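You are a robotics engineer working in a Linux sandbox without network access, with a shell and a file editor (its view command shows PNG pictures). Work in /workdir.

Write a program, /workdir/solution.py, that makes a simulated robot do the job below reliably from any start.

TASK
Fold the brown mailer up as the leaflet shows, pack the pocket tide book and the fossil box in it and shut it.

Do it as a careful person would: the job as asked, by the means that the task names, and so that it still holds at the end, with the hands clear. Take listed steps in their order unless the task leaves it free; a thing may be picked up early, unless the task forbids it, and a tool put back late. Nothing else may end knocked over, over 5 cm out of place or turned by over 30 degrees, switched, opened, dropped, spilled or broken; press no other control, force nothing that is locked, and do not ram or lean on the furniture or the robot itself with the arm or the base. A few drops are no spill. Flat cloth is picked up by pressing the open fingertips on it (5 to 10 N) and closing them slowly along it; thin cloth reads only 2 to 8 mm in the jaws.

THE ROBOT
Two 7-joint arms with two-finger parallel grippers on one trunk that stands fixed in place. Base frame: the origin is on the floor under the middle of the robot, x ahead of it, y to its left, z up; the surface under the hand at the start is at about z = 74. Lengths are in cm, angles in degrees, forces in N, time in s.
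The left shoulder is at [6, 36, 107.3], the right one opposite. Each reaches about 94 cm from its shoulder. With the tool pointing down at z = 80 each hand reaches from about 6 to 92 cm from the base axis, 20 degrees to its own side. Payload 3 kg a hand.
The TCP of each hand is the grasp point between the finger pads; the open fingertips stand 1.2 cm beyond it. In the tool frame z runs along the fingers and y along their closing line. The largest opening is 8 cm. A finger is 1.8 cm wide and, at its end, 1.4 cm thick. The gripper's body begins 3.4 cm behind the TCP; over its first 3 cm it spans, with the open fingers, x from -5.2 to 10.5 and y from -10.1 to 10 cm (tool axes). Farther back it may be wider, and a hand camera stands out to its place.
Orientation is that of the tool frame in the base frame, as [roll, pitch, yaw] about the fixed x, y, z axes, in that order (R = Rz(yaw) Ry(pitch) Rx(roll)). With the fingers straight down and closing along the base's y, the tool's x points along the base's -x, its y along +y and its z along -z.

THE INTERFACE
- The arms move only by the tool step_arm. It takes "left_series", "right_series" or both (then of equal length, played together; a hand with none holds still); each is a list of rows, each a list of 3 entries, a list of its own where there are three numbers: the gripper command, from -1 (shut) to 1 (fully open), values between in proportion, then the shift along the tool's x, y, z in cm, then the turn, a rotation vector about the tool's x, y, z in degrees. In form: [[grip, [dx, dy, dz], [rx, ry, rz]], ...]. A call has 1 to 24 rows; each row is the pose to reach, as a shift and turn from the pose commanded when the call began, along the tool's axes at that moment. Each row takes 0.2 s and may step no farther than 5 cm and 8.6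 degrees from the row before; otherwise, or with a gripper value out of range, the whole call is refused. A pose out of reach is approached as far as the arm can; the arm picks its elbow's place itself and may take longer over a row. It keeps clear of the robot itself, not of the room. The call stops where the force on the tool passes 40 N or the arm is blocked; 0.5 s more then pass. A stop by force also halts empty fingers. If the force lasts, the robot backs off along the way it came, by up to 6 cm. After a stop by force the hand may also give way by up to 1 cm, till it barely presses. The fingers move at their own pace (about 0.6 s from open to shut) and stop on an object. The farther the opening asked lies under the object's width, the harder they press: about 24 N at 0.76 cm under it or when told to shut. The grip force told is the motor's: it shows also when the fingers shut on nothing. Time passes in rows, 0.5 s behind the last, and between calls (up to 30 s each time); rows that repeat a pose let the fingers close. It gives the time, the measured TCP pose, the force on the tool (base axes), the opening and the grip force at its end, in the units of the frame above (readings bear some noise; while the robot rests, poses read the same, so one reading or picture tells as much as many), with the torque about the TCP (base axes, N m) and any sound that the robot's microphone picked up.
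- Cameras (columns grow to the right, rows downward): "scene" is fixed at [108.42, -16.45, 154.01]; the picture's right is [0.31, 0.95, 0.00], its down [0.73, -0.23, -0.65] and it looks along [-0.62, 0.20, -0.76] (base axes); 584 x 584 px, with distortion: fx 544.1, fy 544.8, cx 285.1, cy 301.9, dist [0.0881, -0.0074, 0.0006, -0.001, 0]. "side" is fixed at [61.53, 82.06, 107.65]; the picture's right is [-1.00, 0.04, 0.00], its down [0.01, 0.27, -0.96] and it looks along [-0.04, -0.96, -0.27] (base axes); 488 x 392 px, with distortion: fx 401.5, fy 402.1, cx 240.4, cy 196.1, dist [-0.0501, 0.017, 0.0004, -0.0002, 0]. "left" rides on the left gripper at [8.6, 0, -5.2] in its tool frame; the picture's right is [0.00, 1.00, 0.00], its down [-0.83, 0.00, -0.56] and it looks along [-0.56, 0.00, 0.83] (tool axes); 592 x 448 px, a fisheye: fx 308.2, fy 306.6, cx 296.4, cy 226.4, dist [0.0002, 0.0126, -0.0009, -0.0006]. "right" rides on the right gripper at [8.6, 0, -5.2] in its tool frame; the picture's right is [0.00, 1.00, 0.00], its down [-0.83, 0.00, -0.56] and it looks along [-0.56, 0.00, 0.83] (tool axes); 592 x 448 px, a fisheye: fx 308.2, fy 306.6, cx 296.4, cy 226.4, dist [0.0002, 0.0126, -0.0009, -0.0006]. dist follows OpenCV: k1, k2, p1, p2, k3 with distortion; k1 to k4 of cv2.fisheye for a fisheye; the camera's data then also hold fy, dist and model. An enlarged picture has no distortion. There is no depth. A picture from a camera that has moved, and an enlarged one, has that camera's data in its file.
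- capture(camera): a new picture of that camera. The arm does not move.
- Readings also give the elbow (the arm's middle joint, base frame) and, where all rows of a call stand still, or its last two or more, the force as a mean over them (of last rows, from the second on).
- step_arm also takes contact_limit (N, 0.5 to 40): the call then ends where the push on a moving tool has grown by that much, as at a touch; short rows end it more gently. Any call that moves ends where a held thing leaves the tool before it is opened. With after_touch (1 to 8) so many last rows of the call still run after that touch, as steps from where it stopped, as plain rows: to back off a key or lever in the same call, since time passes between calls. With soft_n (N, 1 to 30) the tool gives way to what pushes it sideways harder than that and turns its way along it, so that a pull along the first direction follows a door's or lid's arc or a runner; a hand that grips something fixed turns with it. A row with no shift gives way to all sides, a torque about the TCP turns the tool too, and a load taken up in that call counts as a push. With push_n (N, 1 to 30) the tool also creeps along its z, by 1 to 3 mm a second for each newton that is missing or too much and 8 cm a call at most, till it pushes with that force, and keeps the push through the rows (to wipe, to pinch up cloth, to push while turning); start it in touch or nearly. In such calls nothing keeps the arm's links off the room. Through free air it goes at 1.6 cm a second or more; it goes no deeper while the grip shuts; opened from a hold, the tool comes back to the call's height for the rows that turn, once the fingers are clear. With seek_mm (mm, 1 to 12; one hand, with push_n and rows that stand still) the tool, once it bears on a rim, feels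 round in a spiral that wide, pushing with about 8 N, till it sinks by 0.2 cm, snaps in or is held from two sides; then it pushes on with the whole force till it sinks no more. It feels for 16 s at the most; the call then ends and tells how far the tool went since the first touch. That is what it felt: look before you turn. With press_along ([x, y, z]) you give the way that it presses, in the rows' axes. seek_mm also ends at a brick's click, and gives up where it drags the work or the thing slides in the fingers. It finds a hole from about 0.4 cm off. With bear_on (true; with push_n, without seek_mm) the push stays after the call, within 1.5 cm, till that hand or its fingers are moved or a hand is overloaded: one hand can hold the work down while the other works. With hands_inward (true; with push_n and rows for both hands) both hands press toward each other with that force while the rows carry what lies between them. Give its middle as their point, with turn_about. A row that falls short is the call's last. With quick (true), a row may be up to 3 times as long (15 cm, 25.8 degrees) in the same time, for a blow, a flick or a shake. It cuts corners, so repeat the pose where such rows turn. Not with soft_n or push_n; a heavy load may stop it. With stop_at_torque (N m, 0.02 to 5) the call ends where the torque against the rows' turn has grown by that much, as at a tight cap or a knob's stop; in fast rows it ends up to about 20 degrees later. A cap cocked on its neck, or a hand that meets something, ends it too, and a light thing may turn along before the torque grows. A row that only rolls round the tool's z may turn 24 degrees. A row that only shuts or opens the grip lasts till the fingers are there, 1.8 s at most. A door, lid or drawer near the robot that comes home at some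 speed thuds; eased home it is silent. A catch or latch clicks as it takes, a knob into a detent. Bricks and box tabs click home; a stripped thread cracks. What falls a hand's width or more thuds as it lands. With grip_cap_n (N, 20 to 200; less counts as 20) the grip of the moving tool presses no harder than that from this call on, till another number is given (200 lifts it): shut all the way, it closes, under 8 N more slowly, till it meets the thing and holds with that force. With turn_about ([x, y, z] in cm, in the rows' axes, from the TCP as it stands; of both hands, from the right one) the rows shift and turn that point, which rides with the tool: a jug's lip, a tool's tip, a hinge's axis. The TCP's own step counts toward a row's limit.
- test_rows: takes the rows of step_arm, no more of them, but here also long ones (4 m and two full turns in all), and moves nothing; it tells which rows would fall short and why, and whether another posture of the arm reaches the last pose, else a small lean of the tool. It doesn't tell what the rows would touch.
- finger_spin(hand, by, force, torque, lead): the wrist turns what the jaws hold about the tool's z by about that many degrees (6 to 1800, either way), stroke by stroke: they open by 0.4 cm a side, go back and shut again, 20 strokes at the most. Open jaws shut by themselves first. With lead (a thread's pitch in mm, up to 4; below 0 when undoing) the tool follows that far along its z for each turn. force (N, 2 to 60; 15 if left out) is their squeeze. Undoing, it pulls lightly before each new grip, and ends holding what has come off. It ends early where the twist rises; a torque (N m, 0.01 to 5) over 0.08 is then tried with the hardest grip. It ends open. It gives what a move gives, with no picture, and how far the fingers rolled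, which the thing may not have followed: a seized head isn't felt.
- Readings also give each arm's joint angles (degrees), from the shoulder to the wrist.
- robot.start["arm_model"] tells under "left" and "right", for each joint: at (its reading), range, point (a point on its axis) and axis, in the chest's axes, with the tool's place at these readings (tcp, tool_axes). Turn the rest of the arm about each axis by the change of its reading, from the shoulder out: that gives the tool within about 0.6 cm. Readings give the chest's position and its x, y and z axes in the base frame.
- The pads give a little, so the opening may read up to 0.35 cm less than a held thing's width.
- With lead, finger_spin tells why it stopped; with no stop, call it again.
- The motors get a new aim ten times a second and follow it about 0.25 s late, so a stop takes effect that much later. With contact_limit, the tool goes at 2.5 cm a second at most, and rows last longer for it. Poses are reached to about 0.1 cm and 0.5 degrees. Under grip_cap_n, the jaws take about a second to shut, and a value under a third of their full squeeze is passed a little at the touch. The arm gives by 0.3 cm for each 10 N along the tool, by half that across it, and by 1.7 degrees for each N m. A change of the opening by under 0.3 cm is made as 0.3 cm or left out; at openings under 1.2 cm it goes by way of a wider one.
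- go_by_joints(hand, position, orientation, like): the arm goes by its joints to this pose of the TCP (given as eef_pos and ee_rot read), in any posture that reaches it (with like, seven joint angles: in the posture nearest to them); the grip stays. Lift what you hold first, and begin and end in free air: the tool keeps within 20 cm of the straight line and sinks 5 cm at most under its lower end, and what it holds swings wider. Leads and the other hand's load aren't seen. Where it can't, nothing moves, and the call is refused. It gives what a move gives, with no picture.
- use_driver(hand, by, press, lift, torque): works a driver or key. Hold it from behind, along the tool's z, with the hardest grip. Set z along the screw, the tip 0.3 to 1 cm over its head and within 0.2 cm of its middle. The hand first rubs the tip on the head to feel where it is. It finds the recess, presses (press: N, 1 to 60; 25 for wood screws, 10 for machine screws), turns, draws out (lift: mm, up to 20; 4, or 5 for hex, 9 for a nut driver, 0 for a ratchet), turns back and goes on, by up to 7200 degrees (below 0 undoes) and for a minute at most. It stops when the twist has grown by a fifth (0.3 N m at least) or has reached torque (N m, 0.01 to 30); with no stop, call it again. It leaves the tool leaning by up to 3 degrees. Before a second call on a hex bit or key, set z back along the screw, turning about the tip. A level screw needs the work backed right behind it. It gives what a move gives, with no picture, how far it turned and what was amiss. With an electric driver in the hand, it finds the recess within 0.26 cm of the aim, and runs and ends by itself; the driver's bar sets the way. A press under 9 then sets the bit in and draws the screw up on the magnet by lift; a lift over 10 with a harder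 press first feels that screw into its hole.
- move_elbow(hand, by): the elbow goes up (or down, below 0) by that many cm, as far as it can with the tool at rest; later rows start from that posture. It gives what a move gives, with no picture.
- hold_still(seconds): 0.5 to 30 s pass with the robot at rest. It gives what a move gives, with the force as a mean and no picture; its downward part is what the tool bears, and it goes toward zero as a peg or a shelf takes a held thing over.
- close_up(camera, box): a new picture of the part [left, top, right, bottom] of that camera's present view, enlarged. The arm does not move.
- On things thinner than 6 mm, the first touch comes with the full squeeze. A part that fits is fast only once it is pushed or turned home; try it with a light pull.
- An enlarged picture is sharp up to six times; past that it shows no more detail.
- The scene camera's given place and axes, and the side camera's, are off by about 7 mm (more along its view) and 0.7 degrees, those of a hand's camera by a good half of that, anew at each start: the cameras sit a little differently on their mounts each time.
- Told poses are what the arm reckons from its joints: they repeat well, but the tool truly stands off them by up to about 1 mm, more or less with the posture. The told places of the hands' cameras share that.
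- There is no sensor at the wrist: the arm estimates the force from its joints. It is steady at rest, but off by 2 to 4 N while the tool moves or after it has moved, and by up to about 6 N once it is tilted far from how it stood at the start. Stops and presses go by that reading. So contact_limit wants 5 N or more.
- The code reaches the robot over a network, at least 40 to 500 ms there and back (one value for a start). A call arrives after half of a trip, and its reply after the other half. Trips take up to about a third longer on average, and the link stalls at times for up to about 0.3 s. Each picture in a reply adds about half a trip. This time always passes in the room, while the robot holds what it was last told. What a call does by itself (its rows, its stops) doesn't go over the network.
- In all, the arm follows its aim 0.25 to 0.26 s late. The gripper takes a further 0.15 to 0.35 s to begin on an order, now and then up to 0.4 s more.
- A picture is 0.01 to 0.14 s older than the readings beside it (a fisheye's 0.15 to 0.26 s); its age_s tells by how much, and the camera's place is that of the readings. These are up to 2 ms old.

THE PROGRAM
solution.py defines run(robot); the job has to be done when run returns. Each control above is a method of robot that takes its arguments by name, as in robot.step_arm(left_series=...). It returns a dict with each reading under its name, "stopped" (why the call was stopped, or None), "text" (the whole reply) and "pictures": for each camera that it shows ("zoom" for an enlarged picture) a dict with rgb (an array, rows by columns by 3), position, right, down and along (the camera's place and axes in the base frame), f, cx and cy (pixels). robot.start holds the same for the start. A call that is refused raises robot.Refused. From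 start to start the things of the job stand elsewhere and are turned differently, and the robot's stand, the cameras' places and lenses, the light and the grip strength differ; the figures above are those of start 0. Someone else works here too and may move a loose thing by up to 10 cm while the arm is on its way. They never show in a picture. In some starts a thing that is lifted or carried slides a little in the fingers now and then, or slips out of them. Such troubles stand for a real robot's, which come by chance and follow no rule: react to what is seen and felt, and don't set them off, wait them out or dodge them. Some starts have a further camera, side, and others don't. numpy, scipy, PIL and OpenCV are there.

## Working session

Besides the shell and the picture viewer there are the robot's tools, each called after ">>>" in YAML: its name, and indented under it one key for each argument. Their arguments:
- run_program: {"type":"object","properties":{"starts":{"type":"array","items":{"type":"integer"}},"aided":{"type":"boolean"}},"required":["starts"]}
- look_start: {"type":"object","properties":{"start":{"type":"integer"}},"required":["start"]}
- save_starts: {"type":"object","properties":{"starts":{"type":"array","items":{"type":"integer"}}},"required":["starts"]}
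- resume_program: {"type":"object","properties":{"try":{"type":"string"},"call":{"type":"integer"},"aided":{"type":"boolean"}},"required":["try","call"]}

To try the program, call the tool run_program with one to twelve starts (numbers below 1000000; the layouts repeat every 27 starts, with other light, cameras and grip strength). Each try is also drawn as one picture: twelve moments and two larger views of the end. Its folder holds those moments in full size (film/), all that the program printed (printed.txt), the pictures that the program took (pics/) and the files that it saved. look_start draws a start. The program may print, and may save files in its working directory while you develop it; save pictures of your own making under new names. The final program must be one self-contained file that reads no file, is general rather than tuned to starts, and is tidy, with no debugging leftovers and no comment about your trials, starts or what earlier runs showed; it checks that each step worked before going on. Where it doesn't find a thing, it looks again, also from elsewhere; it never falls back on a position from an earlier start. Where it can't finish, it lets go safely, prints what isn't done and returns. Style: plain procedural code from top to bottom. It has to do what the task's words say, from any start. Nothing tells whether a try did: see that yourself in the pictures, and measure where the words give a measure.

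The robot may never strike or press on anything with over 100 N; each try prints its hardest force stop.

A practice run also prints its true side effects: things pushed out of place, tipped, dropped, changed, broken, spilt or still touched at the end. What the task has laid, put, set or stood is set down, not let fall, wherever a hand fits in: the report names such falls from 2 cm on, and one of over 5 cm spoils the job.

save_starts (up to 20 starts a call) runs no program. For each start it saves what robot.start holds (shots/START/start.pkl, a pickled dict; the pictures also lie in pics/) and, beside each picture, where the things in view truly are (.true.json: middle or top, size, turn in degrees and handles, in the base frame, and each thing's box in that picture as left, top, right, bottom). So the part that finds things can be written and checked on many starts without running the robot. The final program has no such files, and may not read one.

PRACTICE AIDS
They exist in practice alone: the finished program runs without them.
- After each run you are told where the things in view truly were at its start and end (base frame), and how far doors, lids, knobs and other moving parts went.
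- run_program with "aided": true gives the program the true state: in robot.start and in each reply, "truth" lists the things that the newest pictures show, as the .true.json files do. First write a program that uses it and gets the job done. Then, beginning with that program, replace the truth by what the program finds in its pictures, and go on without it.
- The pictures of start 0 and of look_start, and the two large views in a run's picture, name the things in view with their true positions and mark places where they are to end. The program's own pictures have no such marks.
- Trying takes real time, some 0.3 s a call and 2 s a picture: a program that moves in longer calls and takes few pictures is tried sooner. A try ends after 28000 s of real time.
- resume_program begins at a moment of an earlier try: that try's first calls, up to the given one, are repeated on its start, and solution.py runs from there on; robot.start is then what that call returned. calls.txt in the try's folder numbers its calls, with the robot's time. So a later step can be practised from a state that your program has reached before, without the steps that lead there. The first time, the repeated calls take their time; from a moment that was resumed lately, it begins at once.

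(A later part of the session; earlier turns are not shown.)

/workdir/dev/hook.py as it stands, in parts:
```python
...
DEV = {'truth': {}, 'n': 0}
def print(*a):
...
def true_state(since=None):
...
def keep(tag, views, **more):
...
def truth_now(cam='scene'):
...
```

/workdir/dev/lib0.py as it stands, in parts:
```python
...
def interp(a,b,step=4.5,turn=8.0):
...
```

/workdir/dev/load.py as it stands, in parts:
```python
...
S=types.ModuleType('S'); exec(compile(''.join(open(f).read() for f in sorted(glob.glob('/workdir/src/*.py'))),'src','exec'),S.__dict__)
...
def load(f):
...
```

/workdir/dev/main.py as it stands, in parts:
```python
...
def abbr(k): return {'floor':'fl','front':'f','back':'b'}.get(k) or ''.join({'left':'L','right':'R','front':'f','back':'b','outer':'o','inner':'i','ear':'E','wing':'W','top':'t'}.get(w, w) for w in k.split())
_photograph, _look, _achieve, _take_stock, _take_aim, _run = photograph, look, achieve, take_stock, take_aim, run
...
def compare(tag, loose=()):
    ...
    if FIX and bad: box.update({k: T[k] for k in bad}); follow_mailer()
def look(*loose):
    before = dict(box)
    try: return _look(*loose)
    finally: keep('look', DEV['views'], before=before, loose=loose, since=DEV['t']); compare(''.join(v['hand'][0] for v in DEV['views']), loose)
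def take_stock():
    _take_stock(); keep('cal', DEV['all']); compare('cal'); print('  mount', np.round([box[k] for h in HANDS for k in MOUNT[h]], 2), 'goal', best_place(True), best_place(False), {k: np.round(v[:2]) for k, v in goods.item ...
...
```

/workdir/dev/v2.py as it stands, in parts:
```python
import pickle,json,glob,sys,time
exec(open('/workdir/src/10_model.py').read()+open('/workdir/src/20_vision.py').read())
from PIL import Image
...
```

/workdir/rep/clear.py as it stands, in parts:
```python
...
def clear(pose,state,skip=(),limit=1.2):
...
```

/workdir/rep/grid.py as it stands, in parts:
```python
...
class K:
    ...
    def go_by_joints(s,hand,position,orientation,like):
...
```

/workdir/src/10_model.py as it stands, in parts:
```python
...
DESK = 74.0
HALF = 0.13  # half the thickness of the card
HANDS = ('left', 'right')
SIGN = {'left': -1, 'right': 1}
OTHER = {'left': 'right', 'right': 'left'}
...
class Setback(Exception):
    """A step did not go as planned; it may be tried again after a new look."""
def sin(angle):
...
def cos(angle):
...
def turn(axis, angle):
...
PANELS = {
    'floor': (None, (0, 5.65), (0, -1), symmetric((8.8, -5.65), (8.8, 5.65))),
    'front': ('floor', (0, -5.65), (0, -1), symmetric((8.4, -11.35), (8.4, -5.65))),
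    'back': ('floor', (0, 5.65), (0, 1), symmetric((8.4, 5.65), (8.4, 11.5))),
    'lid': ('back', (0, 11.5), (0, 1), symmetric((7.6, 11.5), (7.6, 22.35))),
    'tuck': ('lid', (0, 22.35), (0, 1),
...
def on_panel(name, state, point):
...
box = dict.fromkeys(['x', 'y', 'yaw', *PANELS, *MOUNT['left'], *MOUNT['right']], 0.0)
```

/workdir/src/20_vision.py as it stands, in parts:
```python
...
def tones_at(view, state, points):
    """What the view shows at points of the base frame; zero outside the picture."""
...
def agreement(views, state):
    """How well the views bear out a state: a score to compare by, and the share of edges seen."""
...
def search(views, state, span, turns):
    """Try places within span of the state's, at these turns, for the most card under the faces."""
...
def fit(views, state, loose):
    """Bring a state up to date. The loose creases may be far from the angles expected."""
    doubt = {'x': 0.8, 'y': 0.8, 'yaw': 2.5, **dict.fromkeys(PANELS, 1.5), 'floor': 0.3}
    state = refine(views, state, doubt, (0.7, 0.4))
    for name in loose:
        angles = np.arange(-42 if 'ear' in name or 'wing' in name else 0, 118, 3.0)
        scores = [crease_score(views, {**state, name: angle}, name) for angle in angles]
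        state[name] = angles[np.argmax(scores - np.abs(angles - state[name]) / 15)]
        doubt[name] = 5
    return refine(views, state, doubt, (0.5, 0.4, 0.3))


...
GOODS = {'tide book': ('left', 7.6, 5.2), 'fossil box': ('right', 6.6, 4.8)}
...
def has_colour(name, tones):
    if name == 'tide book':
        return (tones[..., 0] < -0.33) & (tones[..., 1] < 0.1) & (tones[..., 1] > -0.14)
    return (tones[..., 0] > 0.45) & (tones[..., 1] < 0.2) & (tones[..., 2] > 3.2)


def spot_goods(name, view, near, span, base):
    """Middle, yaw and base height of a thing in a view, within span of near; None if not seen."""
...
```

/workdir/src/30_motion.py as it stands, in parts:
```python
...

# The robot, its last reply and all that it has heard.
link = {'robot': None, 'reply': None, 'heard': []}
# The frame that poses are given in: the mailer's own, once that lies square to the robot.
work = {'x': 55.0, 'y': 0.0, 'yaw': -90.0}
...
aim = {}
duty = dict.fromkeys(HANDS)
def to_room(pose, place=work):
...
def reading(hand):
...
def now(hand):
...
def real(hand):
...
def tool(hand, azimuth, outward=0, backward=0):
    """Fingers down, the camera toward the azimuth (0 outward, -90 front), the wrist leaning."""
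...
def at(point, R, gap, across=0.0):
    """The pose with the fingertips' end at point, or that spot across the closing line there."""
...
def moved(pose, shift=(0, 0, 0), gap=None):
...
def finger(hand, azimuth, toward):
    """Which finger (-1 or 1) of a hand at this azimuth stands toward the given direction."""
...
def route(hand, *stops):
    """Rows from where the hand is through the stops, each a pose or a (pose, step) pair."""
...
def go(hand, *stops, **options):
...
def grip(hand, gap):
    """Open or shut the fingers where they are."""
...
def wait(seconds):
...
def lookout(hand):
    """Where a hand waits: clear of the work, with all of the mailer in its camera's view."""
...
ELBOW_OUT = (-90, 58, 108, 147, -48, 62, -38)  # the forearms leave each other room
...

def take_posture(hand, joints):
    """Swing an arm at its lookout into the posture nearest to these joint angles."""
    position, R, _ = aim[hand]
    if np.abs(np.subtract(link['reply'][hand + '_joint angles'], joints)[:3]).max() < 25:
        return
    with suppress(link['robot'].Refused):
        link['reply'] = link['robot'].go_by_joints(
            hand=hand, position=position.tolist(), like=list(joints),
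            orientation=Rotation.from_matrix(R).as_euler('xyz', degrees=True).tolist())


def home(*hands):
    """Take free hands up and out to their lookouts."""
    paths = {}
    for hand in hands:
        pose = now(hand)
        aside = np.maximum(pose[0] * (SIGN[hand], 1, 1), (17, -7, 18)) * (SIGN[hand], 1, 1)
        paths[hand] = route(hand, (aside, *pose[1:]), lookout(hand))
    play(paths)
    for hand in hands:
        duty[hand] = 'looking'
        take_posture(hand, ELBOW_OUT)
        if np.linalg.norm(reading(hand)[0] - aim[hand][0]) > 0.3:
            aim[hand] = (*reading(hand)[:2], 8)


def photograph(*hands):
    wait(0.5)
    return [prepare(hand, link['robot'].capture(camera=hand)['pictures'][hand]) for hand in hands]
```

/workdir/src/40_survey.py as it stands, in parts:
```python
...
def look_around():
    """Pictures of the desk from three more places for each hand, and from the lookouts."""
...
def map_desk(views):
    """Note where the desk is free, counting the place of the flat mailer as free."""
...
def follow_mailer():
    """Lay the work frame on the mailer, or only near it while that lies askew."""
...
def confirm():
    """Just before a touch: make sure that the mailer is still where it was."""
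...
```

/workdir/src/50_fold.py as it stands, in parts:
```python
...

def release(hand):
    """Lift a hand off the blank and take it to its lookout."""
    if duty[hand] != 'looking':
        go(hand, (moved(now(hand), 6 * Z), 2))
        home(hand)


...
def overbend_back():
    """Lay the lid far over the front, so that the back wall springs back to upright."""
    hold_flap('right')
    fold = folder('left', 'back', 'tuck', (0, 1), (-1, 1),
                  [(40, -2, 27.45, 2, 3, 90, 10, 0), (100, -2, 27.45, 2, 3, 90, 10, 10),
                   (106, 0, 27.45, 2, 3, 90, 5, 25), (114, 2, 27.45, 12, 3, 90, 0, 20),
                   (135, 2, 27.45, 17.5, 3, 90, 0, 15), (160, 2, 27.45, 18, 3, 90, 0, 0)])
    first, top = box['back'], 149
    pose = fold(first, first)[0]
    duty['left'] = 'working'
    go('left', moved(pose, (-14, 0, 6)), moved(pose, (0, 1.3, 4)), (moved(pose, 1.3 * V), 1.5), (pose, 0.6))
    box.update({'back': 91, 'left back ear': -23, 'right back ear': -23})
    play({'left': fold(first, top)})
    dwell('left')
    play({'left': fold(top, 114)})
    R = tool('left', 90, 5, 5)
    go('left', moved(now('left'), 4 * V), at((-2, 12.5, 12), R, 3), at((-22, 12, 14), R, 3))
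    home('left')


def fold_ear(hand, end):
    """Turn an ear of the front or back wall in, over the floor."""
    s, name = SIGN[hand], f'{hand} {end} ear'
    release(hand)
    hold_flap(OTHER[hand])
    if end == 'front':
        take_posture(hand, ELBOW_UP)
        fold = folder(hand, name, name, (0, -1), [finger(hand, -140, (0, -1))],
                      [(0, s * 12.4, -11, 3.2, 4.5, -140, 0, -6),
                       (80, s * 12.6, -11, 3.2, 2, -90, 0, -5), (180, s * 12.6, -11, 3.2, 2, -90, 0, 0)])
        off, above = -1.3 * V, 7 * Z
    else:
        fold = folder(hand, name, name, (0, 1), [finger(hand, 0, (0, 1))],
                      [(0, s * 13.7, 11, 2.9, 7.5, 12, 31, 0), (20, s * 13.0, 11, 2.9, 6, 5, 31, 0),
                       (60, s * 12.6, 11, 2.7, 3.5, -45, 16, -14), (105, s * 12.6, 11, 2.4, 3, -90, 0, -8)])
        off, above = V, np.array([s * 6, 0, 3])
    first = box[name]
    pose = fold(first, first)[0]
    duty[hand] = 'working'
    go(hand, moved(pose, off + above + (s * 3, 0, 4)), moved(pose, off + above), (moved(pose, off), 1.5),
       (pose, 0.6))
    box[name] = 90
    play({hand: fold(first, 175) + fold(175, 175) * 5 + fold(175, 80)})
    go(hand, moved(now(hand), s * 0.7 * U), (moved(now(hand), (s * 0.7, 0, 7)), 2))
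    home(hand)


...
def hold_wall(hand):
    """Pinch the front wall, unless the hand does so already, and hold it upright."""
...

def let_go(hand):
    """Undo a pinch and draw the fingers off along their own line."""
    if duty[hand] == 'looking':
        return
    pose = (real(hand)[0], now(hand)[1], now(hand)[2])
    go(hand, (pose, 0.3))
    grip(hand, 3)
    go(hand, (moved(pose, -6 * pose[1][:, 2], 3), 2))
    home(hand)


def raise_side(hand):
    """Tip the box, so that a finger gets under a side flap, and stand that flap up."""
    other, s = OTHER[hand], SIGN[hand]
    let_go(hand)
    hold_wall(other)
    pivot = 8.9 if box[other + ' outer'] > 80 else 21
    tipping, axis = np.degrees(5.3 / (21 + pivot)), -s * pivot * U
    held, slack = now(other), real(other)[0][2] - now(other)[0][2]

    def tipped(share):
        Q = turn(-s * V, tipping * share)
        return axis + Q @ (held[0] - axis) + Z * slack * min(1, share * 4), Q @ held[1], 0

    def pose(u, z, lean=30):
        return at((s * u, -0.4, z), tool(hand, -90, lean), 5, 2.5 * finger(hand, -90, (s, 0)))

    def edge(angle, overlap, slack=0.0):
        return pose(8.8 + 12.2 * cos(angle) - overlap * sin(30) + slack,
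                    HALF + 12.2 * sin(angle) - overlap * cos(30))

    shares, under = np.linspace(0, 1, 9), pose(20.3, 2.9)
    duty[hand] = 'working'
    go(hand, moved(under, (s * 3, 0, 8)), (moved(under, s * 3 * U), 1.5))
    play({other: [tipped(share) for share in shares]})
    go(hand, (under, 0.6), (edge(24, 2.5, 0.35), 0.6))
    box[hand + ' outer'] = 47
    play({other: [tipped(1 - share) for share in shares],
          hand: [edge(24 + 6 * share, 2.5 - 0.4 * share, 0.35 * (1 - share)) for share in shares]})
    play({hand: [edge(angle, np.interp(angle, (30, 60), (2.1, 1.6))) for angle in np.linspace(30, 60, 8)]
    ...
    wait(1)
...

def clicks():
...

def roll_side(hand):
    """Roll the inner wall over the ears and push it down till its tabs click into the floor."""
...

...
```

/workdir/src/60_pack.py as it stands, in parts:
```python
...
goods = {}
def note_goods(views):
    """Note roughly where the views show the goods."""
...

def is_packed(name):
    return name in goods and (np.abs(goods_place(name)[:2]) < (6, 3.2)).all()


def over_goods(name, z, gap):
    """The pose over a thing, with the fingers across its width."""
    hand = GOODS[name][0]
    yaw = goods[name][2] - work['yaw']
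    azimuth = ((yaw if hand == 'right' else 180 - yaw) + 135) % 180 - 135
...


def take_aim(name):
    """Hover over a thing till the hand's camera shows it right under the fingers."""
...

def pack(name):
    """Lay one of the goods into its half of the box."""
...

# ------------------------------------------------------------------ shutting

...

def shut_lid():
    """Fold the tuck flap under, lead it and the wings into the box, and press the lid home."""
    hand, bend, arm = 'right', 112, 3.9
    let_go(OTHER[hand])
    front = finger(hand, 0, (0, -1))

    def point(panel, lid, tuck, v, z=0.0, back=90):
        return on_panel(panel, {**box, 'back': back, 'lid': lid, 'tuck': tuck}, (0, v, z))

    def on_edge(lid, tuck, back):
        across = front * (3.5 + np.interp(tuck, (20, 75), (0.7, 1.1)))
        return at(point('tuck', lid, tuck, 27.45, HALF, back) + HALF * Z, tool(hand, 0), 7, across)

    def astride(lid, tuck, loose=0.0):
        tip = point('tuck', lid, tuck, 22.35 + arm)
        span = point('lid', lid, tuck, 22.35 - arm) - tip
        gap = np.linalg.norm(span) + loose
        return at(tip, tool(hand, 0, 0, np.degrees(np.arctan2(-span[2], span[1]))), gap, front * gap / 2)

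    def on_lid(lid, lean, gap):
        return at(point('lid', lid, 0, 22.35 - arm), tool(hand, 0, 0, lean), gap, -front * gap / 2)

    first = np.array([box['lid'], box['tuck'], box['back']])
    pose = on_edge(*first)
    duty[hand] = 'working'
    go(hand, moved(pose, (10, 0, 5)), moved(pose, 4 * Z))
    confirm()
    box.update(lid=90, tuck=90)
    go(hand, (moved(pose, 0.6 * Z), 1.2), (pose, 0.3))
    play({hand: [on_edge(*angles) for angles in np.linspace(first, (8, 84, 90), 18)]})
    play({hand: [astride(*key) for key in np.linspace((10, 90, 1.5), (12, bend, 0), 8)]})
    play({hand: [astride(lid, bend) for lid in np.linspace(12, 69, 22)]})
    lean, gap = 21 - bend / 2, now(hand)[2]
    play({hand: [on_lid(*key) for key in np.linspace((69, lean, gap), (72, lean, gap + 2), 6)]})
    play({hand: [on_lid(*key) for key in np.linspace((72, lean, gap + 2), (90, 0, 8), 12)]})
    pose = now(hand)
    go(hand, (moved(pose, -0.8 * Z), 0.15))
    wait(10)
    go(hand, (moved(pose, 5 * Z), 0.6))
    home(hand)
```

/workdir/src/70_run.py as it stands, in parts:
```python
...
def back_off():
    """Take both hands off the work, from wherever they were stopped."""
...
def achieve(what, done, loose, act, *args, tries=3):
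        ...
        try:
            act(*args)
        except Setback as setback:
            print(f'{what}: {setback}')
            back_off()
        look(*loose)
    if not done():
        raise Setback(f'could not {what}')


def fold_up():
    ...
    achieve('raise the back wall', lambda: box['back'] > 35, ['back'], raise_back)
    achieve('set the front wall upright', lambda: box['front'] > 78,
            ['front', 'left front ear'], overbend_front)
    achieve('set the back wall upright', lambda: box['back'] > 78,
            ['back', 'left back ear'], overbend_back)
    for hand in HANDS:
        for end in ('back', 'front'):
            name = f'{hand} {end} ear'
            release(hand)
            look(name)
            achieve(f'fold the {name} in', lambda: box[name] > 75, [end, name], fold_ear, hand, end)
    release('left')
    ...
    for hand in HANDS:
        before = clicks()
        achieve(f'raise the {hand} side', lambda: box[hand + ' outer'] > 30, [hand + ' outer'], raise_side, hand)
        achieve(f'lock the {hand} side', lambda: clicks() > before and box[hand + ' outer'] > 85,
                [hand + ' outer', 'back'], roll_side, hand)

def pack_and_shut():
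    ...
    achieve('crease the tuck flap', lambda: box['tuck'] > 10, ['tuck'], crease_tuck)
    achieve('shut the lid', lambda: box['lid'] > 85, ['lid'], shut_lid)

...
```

```bash
cd /workdir && python3 - <<'E'
def edit(p,*pairs):
    s=open(p).read()
    for a,b in pairs:
        assert s.count(a)==1,(p,a,s.count(a)); s=s.replace(a,b)
    open(p,'w').write(s)
def between(p,a,b,new):
    s=open(p).read(); i=s.index(a); j=s.index(b,i) if b else len(s); open(p,'w').write(s[:i]+new+s[j:])
open('dev/ed.py','w').write('''def edit(p,*pairs):
    s=open(p).read()
    for a,b in pairs:
        assert s.count(a)==1,(p,a,s.count(a)); s=s.replace(a,b)
    open(p,'w').write(s)
def between(p,a,b,new):
    s=open(p).read(); i=s.index(a); j=s.index(b,i) if b else len(s); open(p,'w').write(s[:i]+new+s[j:])
''')
edit('src/20_vision.py',
 ("doubt = {'x': 0.8, 'y': 0.8, 'yaw': 2.5, **dict.fromkeys(PANELS, 1.5), 'floor': 0.3}","doubt = {'x': 0.8, 'y': 0.8, 'yaw': 2.5, 'front': 1.5, 'back': 1.5, 'lid': 1.0}"),
 ("return (tones[..., 0] > 0.45) & (tones[..., 1] < 0.2) & (tones[..., 2] > 3.2)","return (tones[..., 0] > 0.45) & (tones[..., 0] - 1.5 * tones[..., 1] > 0.2)"))
between('src/30_motion.py','def take_posture','def photograph','''def take_posture(hand, joints):
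    """Have a free arm at its lookout, in the posture nearest to these joint angles."""
    position, R, _ = to_room(lookout(hand))
    off = np.abs(np.subtract(link['reply'][hand + '_joint angles'], joints)[:3]).max()
    if off > 25 or np.linalg.norm(reading(hand)[0] - position) > 1:
        with suppress(link['robot'].Refused):
            link['reply'] = link['robot'].go_by_joints(
                hand=hand, position=position.tolist(), like=list(joints),
                orientation=Rotation.from_matrix(R).as_euler('xyz', degrees=True).tolist())
            aim[hand] = (*reading(hand)[:2], aim[hand][2])


def home(*hands):
    """Take free hands up and out to their lookouts."""
    paths = {}
    for hand in hands:
        pose = now(hand)
        aside = np.maximum(pose[0] * (SIGN[hand], 1, 1), (17, -7, 18)) * (SIGN[hand], 1, 1)
        paths[hand] = route(hand, (aside, *pose[1:]), lookout(hand))
    try:
        play(paths)
    except Setback:
        if link['reply']['stopped'] or min(real(hand)[0][2] for hand in hands) < 14:
            raise
    for hand in hands:
        duty[hand] = 'looking'
        take_posture(hand, ELBOW_OUT)


''')
between('src/40_survey.py','def look(*loose)','def take_stock','''def look(*loose, around=False):
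    """Look at the mailer with the free hands. Returns how far it lies from where it was thought."""
    free = [hand for hand in HANDS if duty[hand] == 'looking']
    views = look_around() if around else photograph(*free)
    for hand in free:
        if any(name.startswith(hand) and name.endswith(('ear', 'wing')) for name in loose):
            go(hand, at((SIGN[hand] * 9, -2, 26), tool(hand, 0), 8))
            views += photograph(hand)
            home(hand)
    state = fit(views, box, loose)
    score, share = agreement(views, state)
    if share < 0.6:
        other = fit(views, search(views[-2:], box, 13.5, range(-48, 49, 6)), loose)
        if agreement(views, other)[0] > score + 5:
            state, share = other, agreement(views, other)[1]
    if share < 0.3:
        raise Setback('the mailer is not to be seen')
    shift = np.hypot(state['x'] - box['x'], state['y'] - box['y']) + abs(state['yaw'] - box['yaw']) / 6
    box.update(state, yaw=(state['yaw'] + 270) % 360 - 270)
    link['views'] = views
    follow_mailer()
    return shift


''')
edit('src/30_motion.py',("# The robot, its last reply and all that it has heard.\nlink = {'robot': None, 'reply': None, 'heard': []}","# The robot, its last reply, its last views of the mailer and all that it has heard.\nlink = {'robot': None, 'reply': None, 'views': [], 'heard': []}"))
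edit('src/50_fold.py',
 ("[(0, s * 13.7, 11, 2.9, 7.5, 12, 31, 0), (20,","[(-25, s * 13.5, 11, 2.4, 8, 28, 29, 2), (0, s * 13.6, 11, 2.9, 7.5, 12, 31, 0),\n                       (20,"),
 ("first, top = box['back'], 149","first, top = box['back'], 148"),
 ("""    held, slack = now(other), real(other)[0][2] - now(other)[0][2]

    def tipped(share):
        Q = turn(-s * V, tipping * share)
        return axis + Q @ (held[0] - axis) + Z * slack * min(1, share * 4), Q @ held[1], 0
""","""    held, hoist = now(other), real(other)[0][2] - now(other)[0][2] + 0.4

    def tipped(share, lifted):
        Q = turn(-s * V, tipping * share)
        return axis + Q @ (held[0] - axis) + Z * hoist * lifted, Q @ held[1], 0
"""),
 ("    play({other: [tipped(share) for share in shares]})","    play({other: [tipped(0, share) for share in shares[::2]] + [tipped(share, 1) for share in shares]})"),
 ("play({other: [tipped(1 - share) for share in shares],","play({other: [tipped(1 - share, 1 - share) for share in shares],"),
 ("""    let_go(hand)
    hold_wall(other)
    pivot""","""    let_go(hand)
    let_go(other)
    hold_wall(other)
    pivot"""))
between('src/50_fold.py','def roll_side',None,'''def roll_side(hand, wanted):
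    """Roll the inner wall over the ears and push it down till the wanted clicks are heard."""
    s, R = SIGN[hand], tool(hand, -90)
    let_go(hand)
    hold_wall(OTHER[hand])

    def pushing(angle):
        return at((s * (8.8 + 9.9 * cos(angle)), -0.4, 9.9 * sin(angle)),
                  tool(hand, -90, np.interp(angle, (60, 100), (25, 0))), 4,
                  3.4 * finger(hand, -90, (-s, 0)))

    def rolling(u, z, gap):
        return at((s * (u + gap / 2), -0.4, z), R, gap)

    duty[hand] = 'working'
    if box[hand + ' inner'] < 45:
        first = box[hand + ' outer']
        pose = pushing(first - 3)
        go(hand, moved(pose, (s * 2.5, 0, 6)), (moved(pose, s * 2.5 * U), 1.5), (pose, 0.8))
        play({hand: [pushing(angle) for angle in np.linspace(first, 104, 12)]})
    else:
        go(hand, rolling(9, 14, 4))
    box.update({f'{hand} {name}': angle for name, angle in (
        ('outer', 90), ('top', 82), ('inner', 97), ('front ear', 90), ('back ear', 90))})
    go(hand, *[(rolling(*key), 0.4) for key in ((7.0, 9.2, 4), (6.3, 8.3, 4), (5.9, 7.3, 4), (5.7, 6.4, 4),
                                                (5.7, 3.4, 4), (5.7, 1.8, 3.5))])
    for key in ((6.2, 1.8, 3.0), (6.7, 1.9, 2.4), (7.2, 2.0, 1.8), (7.7, 2.1, 1.2), (8.42, 2.3, 0)):
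        go(hand, *[rolling(*key)] * 3)
    for z in (1.0, 0.7, 0.45, 0.2):
        if clicks() < wanted:
            go(hand, (rolling(8.42, z, 0), 0.15))
    let_go(hand)
    let_go(OTHER[hand])
''')
between('src/60_pack.py','def is_packed','def over_goods','''def is_packed(name):
    """Whether the last views show some square centimetres of a thing's colour inside the box."""
    inside = np.stack(np.meshgrid(np.arange(-7, 7, 0.2), np.arange(-4.6, 4.6, 0.2), [2.0]), -1)[:, :, 0]
    inside = inside @ turn(Z, box['yaw']).T + (box['x'], box['y'], DESK)
    return any(has_colour(name, tones_at(view, box, inside)).sum() * 0.2 ** 2 > 3 for view in link['views'])


''')
between('src/60_pack.py','def pack(name)','# ------------------------------------------------------------------ shutting','''def holds(name):
    hand, _, width = GOODS[name]
    return abs(real(hand)[2] - width) < 0.6


def pack(name):
    """Lay one of the goods into its half of the box."""
    hand, _, width = GOODS[name]
    s, R = SIGN[hand], tool(hand, -90)
    take_aim(name)
    low = goods[name][3] + 0.65
    go(hand, (over_goods(name, 4, 8), 2.5), (over_goods(name, low, 8), 1))
    grip(hand, 0)

    def inside(z, gap=0.0, inward=0.0):
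        return at((s * (2.8 - inward), 0, z), R, gap)

    def carry(*stops, **options):
        if not holds(name):
            raise Setback(f'the {name} is not in the fingers')
        go(hand, *stops, carrying=True, **options)

    try:
        carry((over_goods(name, 4.5, 0), 1.5), (at((s * 25, -2, 4.5), R, 0), 3))
        look()
        carry((at((s * 16, -2, 8.3), R, 0), 3), (moved(inside(8.3), -1.5 * V), 3), inside(8.3))
        confirm()
        carry((inside(2.4), 1))
        carry((inside(1.3), 0.2), contact_limit=6)
    except Setback:
        if holds(name):
            carry((moved(now(hand), Z * max(0, 9.5 - now(hand)[0][2])), 2), (at((s * 25, -2, 8.3), R, 0), 3),
                  (over_goods(name, 4.5, 0), 3), (over_goods(name, low + 0.1, 0), 1))
        raise
    z, gap = real(hand)[0][2] - 1.1, width + 0.7
    go(hand, inside(z), *[inside(z, gap, 0.3)] * 3, (inside(z + 2, gap, 0.5), 0.7),
       (inside(9, gap, 0.5), 2), moved(inside(12, gap), -3 * V))
    home(hand)


''')
between('src/60_pack.py','def shut_lid',None,'''def shut_lid():
    """Fold the tuck flap under, lead it and the wings into the box, and press the lid home."""
    hand, bend = 'right', 112
    let_go(OTHER[hand])
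    front = finger(hand, 0, (0, -1))

    def point(panel, lid, tuck, v, z=0.0, back=90):
        return on_panel(panel, {**box, 'back': back, 'lid': lid, 'tuck': tuck}, (0, v, z))

    def on_edge(lid, tuck, back):
        across = front * (3.5 + np.interp(tuck, (20, 75), (0.7, 1.1)))
        return at(point('tuck', lid, tuck, 27.45, HALF, back) + HALF * Z, tool(hand, 0), 7, across)

    def astride(lid, tuck, loose=0.0, reach=3.9):
        tip = point('tuck', lid, tuck, 22.35 + reach)
        span = point('lid', lid, tuck, 18.45) - tip
        gap = np.linalg.norm(span) + loose
        return at(tip, tool(hand, 0, 0, np.degrees(np.arctan2(-span[2], span[1]))), gap, front * gap / 2)

    def on_lid(lid, lean, gap):
        return at(point('lid', lid, 0, 18.45), tool(hand, 0, 0, lean), gap, -front * gap / 2)

    lid, tuck, back = box['lid'], box['tuck'], box['back']
    pose = on_edge(lid, tuck, back) if lid < 30 else astride(lid, tuck - 10, 0.9)
    duty[hand] = 'working'
    go(hand, moved(pose, (10, 0, 5)), moved(pose, 4 * Z))
    confirm()
    box.update(lid=90, tuck=90)
    go(hand, (moved(pose, 0.6 * Z), 1.2), (pose, 0.3))
    if lid < 30:
        play({hand: [on_edge(*angles) for angles in np.linspace((lid, tuck, back), (8, 84, 90), 18)]})
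        lid, tuck = 10, 90
    play({hand: [astride(*key) for key in np.linspace((lid, tuck, 1.2), (lid + 2, bend, 0), 10)]})
    play({hand: [astride(angle, bend, 0, np.interp(angle, (max(lid, 35), 66), (3.9, 2.3)))
                 for angle in np.linspace(lid + 2, 70, 24)]})
    gap = now(hand)[2]
    play({hand: [on_lid(*key) for key in (*np.linspace((70, -16, gap), (76, -8, gap + 2.5), 10),
                                          *np.linspace((76, -8, gap + 2.5), (90, 0, 8), 12))]})
    pose = now(hand)
    go(hand, (moved(pose, -0.8 * Z), 0.15))
    wait(10)
    go(hand, (moved(pose, 5 * Z), 0.6))
    home(hand)
''')
edit('src/70_run.py',
 ("""            act(*args)
        except Setback as setback:
            print(f'{what}: {setback}')
            back_off()
        look(*loose)
""","""            act(*args)
            look(*loose)
        except Setback as setback:
            print(f'{what}: {setback}')
            back_off()
            look(*loose, around=True)
"""),
 ("""lambda: box['front'] > 78,
            ['front', 'left front ear'], overbend_front)""","lambda: box['front'] > 78, ['front'], overbend_front)"),
 ("""lambda: box['back'] > 78,
            ['back', 'left back ear'], overbend_back)""","lambda: box['back'] > 78, ['back'], overbend_back)"),
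 ("""        for end in ('back', 'front'):
            name = f'{hand} {end} ear'
            release(hand)
            look(name)
""","""        release(hand)
        look(hand + ' back ear', hand + ' front ear')
        for end in ('back', 'front'):
            name = f'{hand} {end} ear'
"""),
 ("        before = clicks()\n","        wanted = clicks() + 2\n"),
 ("""lambda: clicks() > before and box[hand + ' outer'] > 85,
                [hand + ' outer', 'back'], roll_side, hand)""","""lambda: clicks() >= wanted and box[hand + ' outer'] > 85,
                [hand + ' outer', 'back'], roll_side, hand, wanted)"""),
 ("""    for hand in HANDS:
        name = hand + ' wing'
""","""    look('left wing', 'right wing')
    for hand in HANDS:
        name = hand + ' wing'
"""),
 ("lambda: box['lid'] > 85, ['lid'], shut_lid)","lambda: box['lid'] > 85, ['lid', 'tuck'], shut_lid)"))
edit('dev/main.py',
 ("""def look(*loose):
    before = dict(box)
    try: return _look(*loose)
    finally: keep('look', DEV['views'], before=before, loose=loose, since=DEV['t']); compare(''.join(v['hand'][0] for v in DEV['views']), loose)""",
  """def look(*loose, **kw):
    before = dict(box); n = len(DEV.setdefault('all', [])); t0 = link['reply']['clock']
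    try: return _look(*loose, **kw)
    finally: DEV.update(views=DEV['all'][n:], t=t0); keep('look', DEV['views'], before=before, loose=loose, since=t0); compare(''.join(v['hand'][0] for v in DEV['views']), loose); del DEV['all'][n:]"""))
open('dev/main.py','a').write('''_play = play
TRACE = {}
def play(paths, *a, **kw):
    try: return _play(paths, *a, **kw)
    finally:
        import sys
        f = sys._getframe(1); f = f.f_back if f.f_code.co_name == 'go' else f; name = f.f_code.co_name
        if name in TRACE:
            T = truth_now('scene'); T = true_state(link['reply']['clock']); M = turn(Z, work['yaw'])
            print(f'    ~ c{link["robot"].calls - 1} M', np.round((np.array([T.get('x', 0) - work['x'], T.get('y', 0) - work['y'], 0]) @ M)[:2], 2) if 'x' in T else '', ' '.join(f'{abbr(k)}={T[k]:.0f}' for k in TRACE[name] if k in T), *[f'| {h[0]} F{(np.array(link["reply"][h+"_wrist_force"])@M).round(0)}' for h in HANDS if duty[h] != 'looking'])
TRACE.update(raise_side=['floor', 'left outer', 'right outer'], shut_lid=['floor', 'front', 'lid', 'tuck'])
''')
E
./mk.sh hook.py main.py && python3 rep/grid.py | grep -E "P[0-9]|shut|Error"; python3 - <<'E'
import sys; sys.path[:0]=['/workdir/rep','/workdir/dev']
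from load import *
for n in(36,39,42):
    d=load(f'runs/064_start7/v{n:03d}_look.pkl'); S.box.update(d['box']); S.link['views']=d['views']; print([S.is_packed(k) for k in S.GOODS])
for n in(37,40):
    d=load(f'runs/064_start7/v{n:03d}_goods.pkl'); S.box.update(d['box']); t=d['truth']['pocket tide book' if d['name']=='tide book' else d['name']]; print(np.round(S.spot_goods(d['name'],d['views'][-1],t['centre'],7,.8),2),t['centre'],t['yaw'])
for r in('064_start0','064_start7','061_start1'):
    d=load(f'runs/{r}/v000_cal.pkl'); S.box.update(d['box']); S.map_desk(d['views']); S.goods.clear(); S.note_goods(d['views']); print({k:np.round(v[:2]) for k,v in S.goods.items()},d['truth']['fossil box']['centre'])
E
```

```text
[False, False]
[True, False]
[True, True]
[ 69.79  43.   -30.58   0.8 ] [69.9, 43.0, 75.6] -30.0
[ 59.95 -22.84  36.87   0.8 ] [60.1, -22.9, 75.6] -143.0
{'tide book': array([64., 28.]), 'fossil box': array([ 56., -26.])} [55.1, -28.9, 75.6]
{'tide book': array([70., 42.]), 'fossil box': array([ 60., -21.])} [61.7, -22.6, 75.6]
{'tide book': array([66., 26.]), 'fossil box': array([ 60., -35.])} [61.9, -37.5, 75.6]multiprocessing.pool.RemoteTraceback: 
"""
Traceback (most recent call last):
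  File "/workdir/rep/grid.py", line 48, in chain
    for h in S.HANDS: do('raise_side',h,held=.25); S.box[h+' outer']=47; do('roll_side',h,held=.25); S.box[h+' outer']=90
                                                                         ~~^^^^^^^^^^^^^^^^^^^^^^^^
  File "/workdir/rep/grid.py", line 41, in do
    if not only or f in only: getattr(S,f)(*a); out[' '.join([f,*a])]=(R.margin,R.q2,R.worst,R.log)
                              ~~~~~~~~~~~~^^^^
TypeError: roll_side() missing 1 required positional argument: 'wanted'
"""

The above exception was the direct cause of the following exception:

Traceback (most recent call last):
  File "/workdir/rep/grid.py", line 55, in <module>
    with Pool(2) as p: res=p.map(chain,[(*a,only) for a in P])
                           ~~~~~^^^^^^^^^^^^^^^^^^^^^^^^^^^^^^
TypeError: roll_side() missing 1 required positional argument: 'wanted'
```

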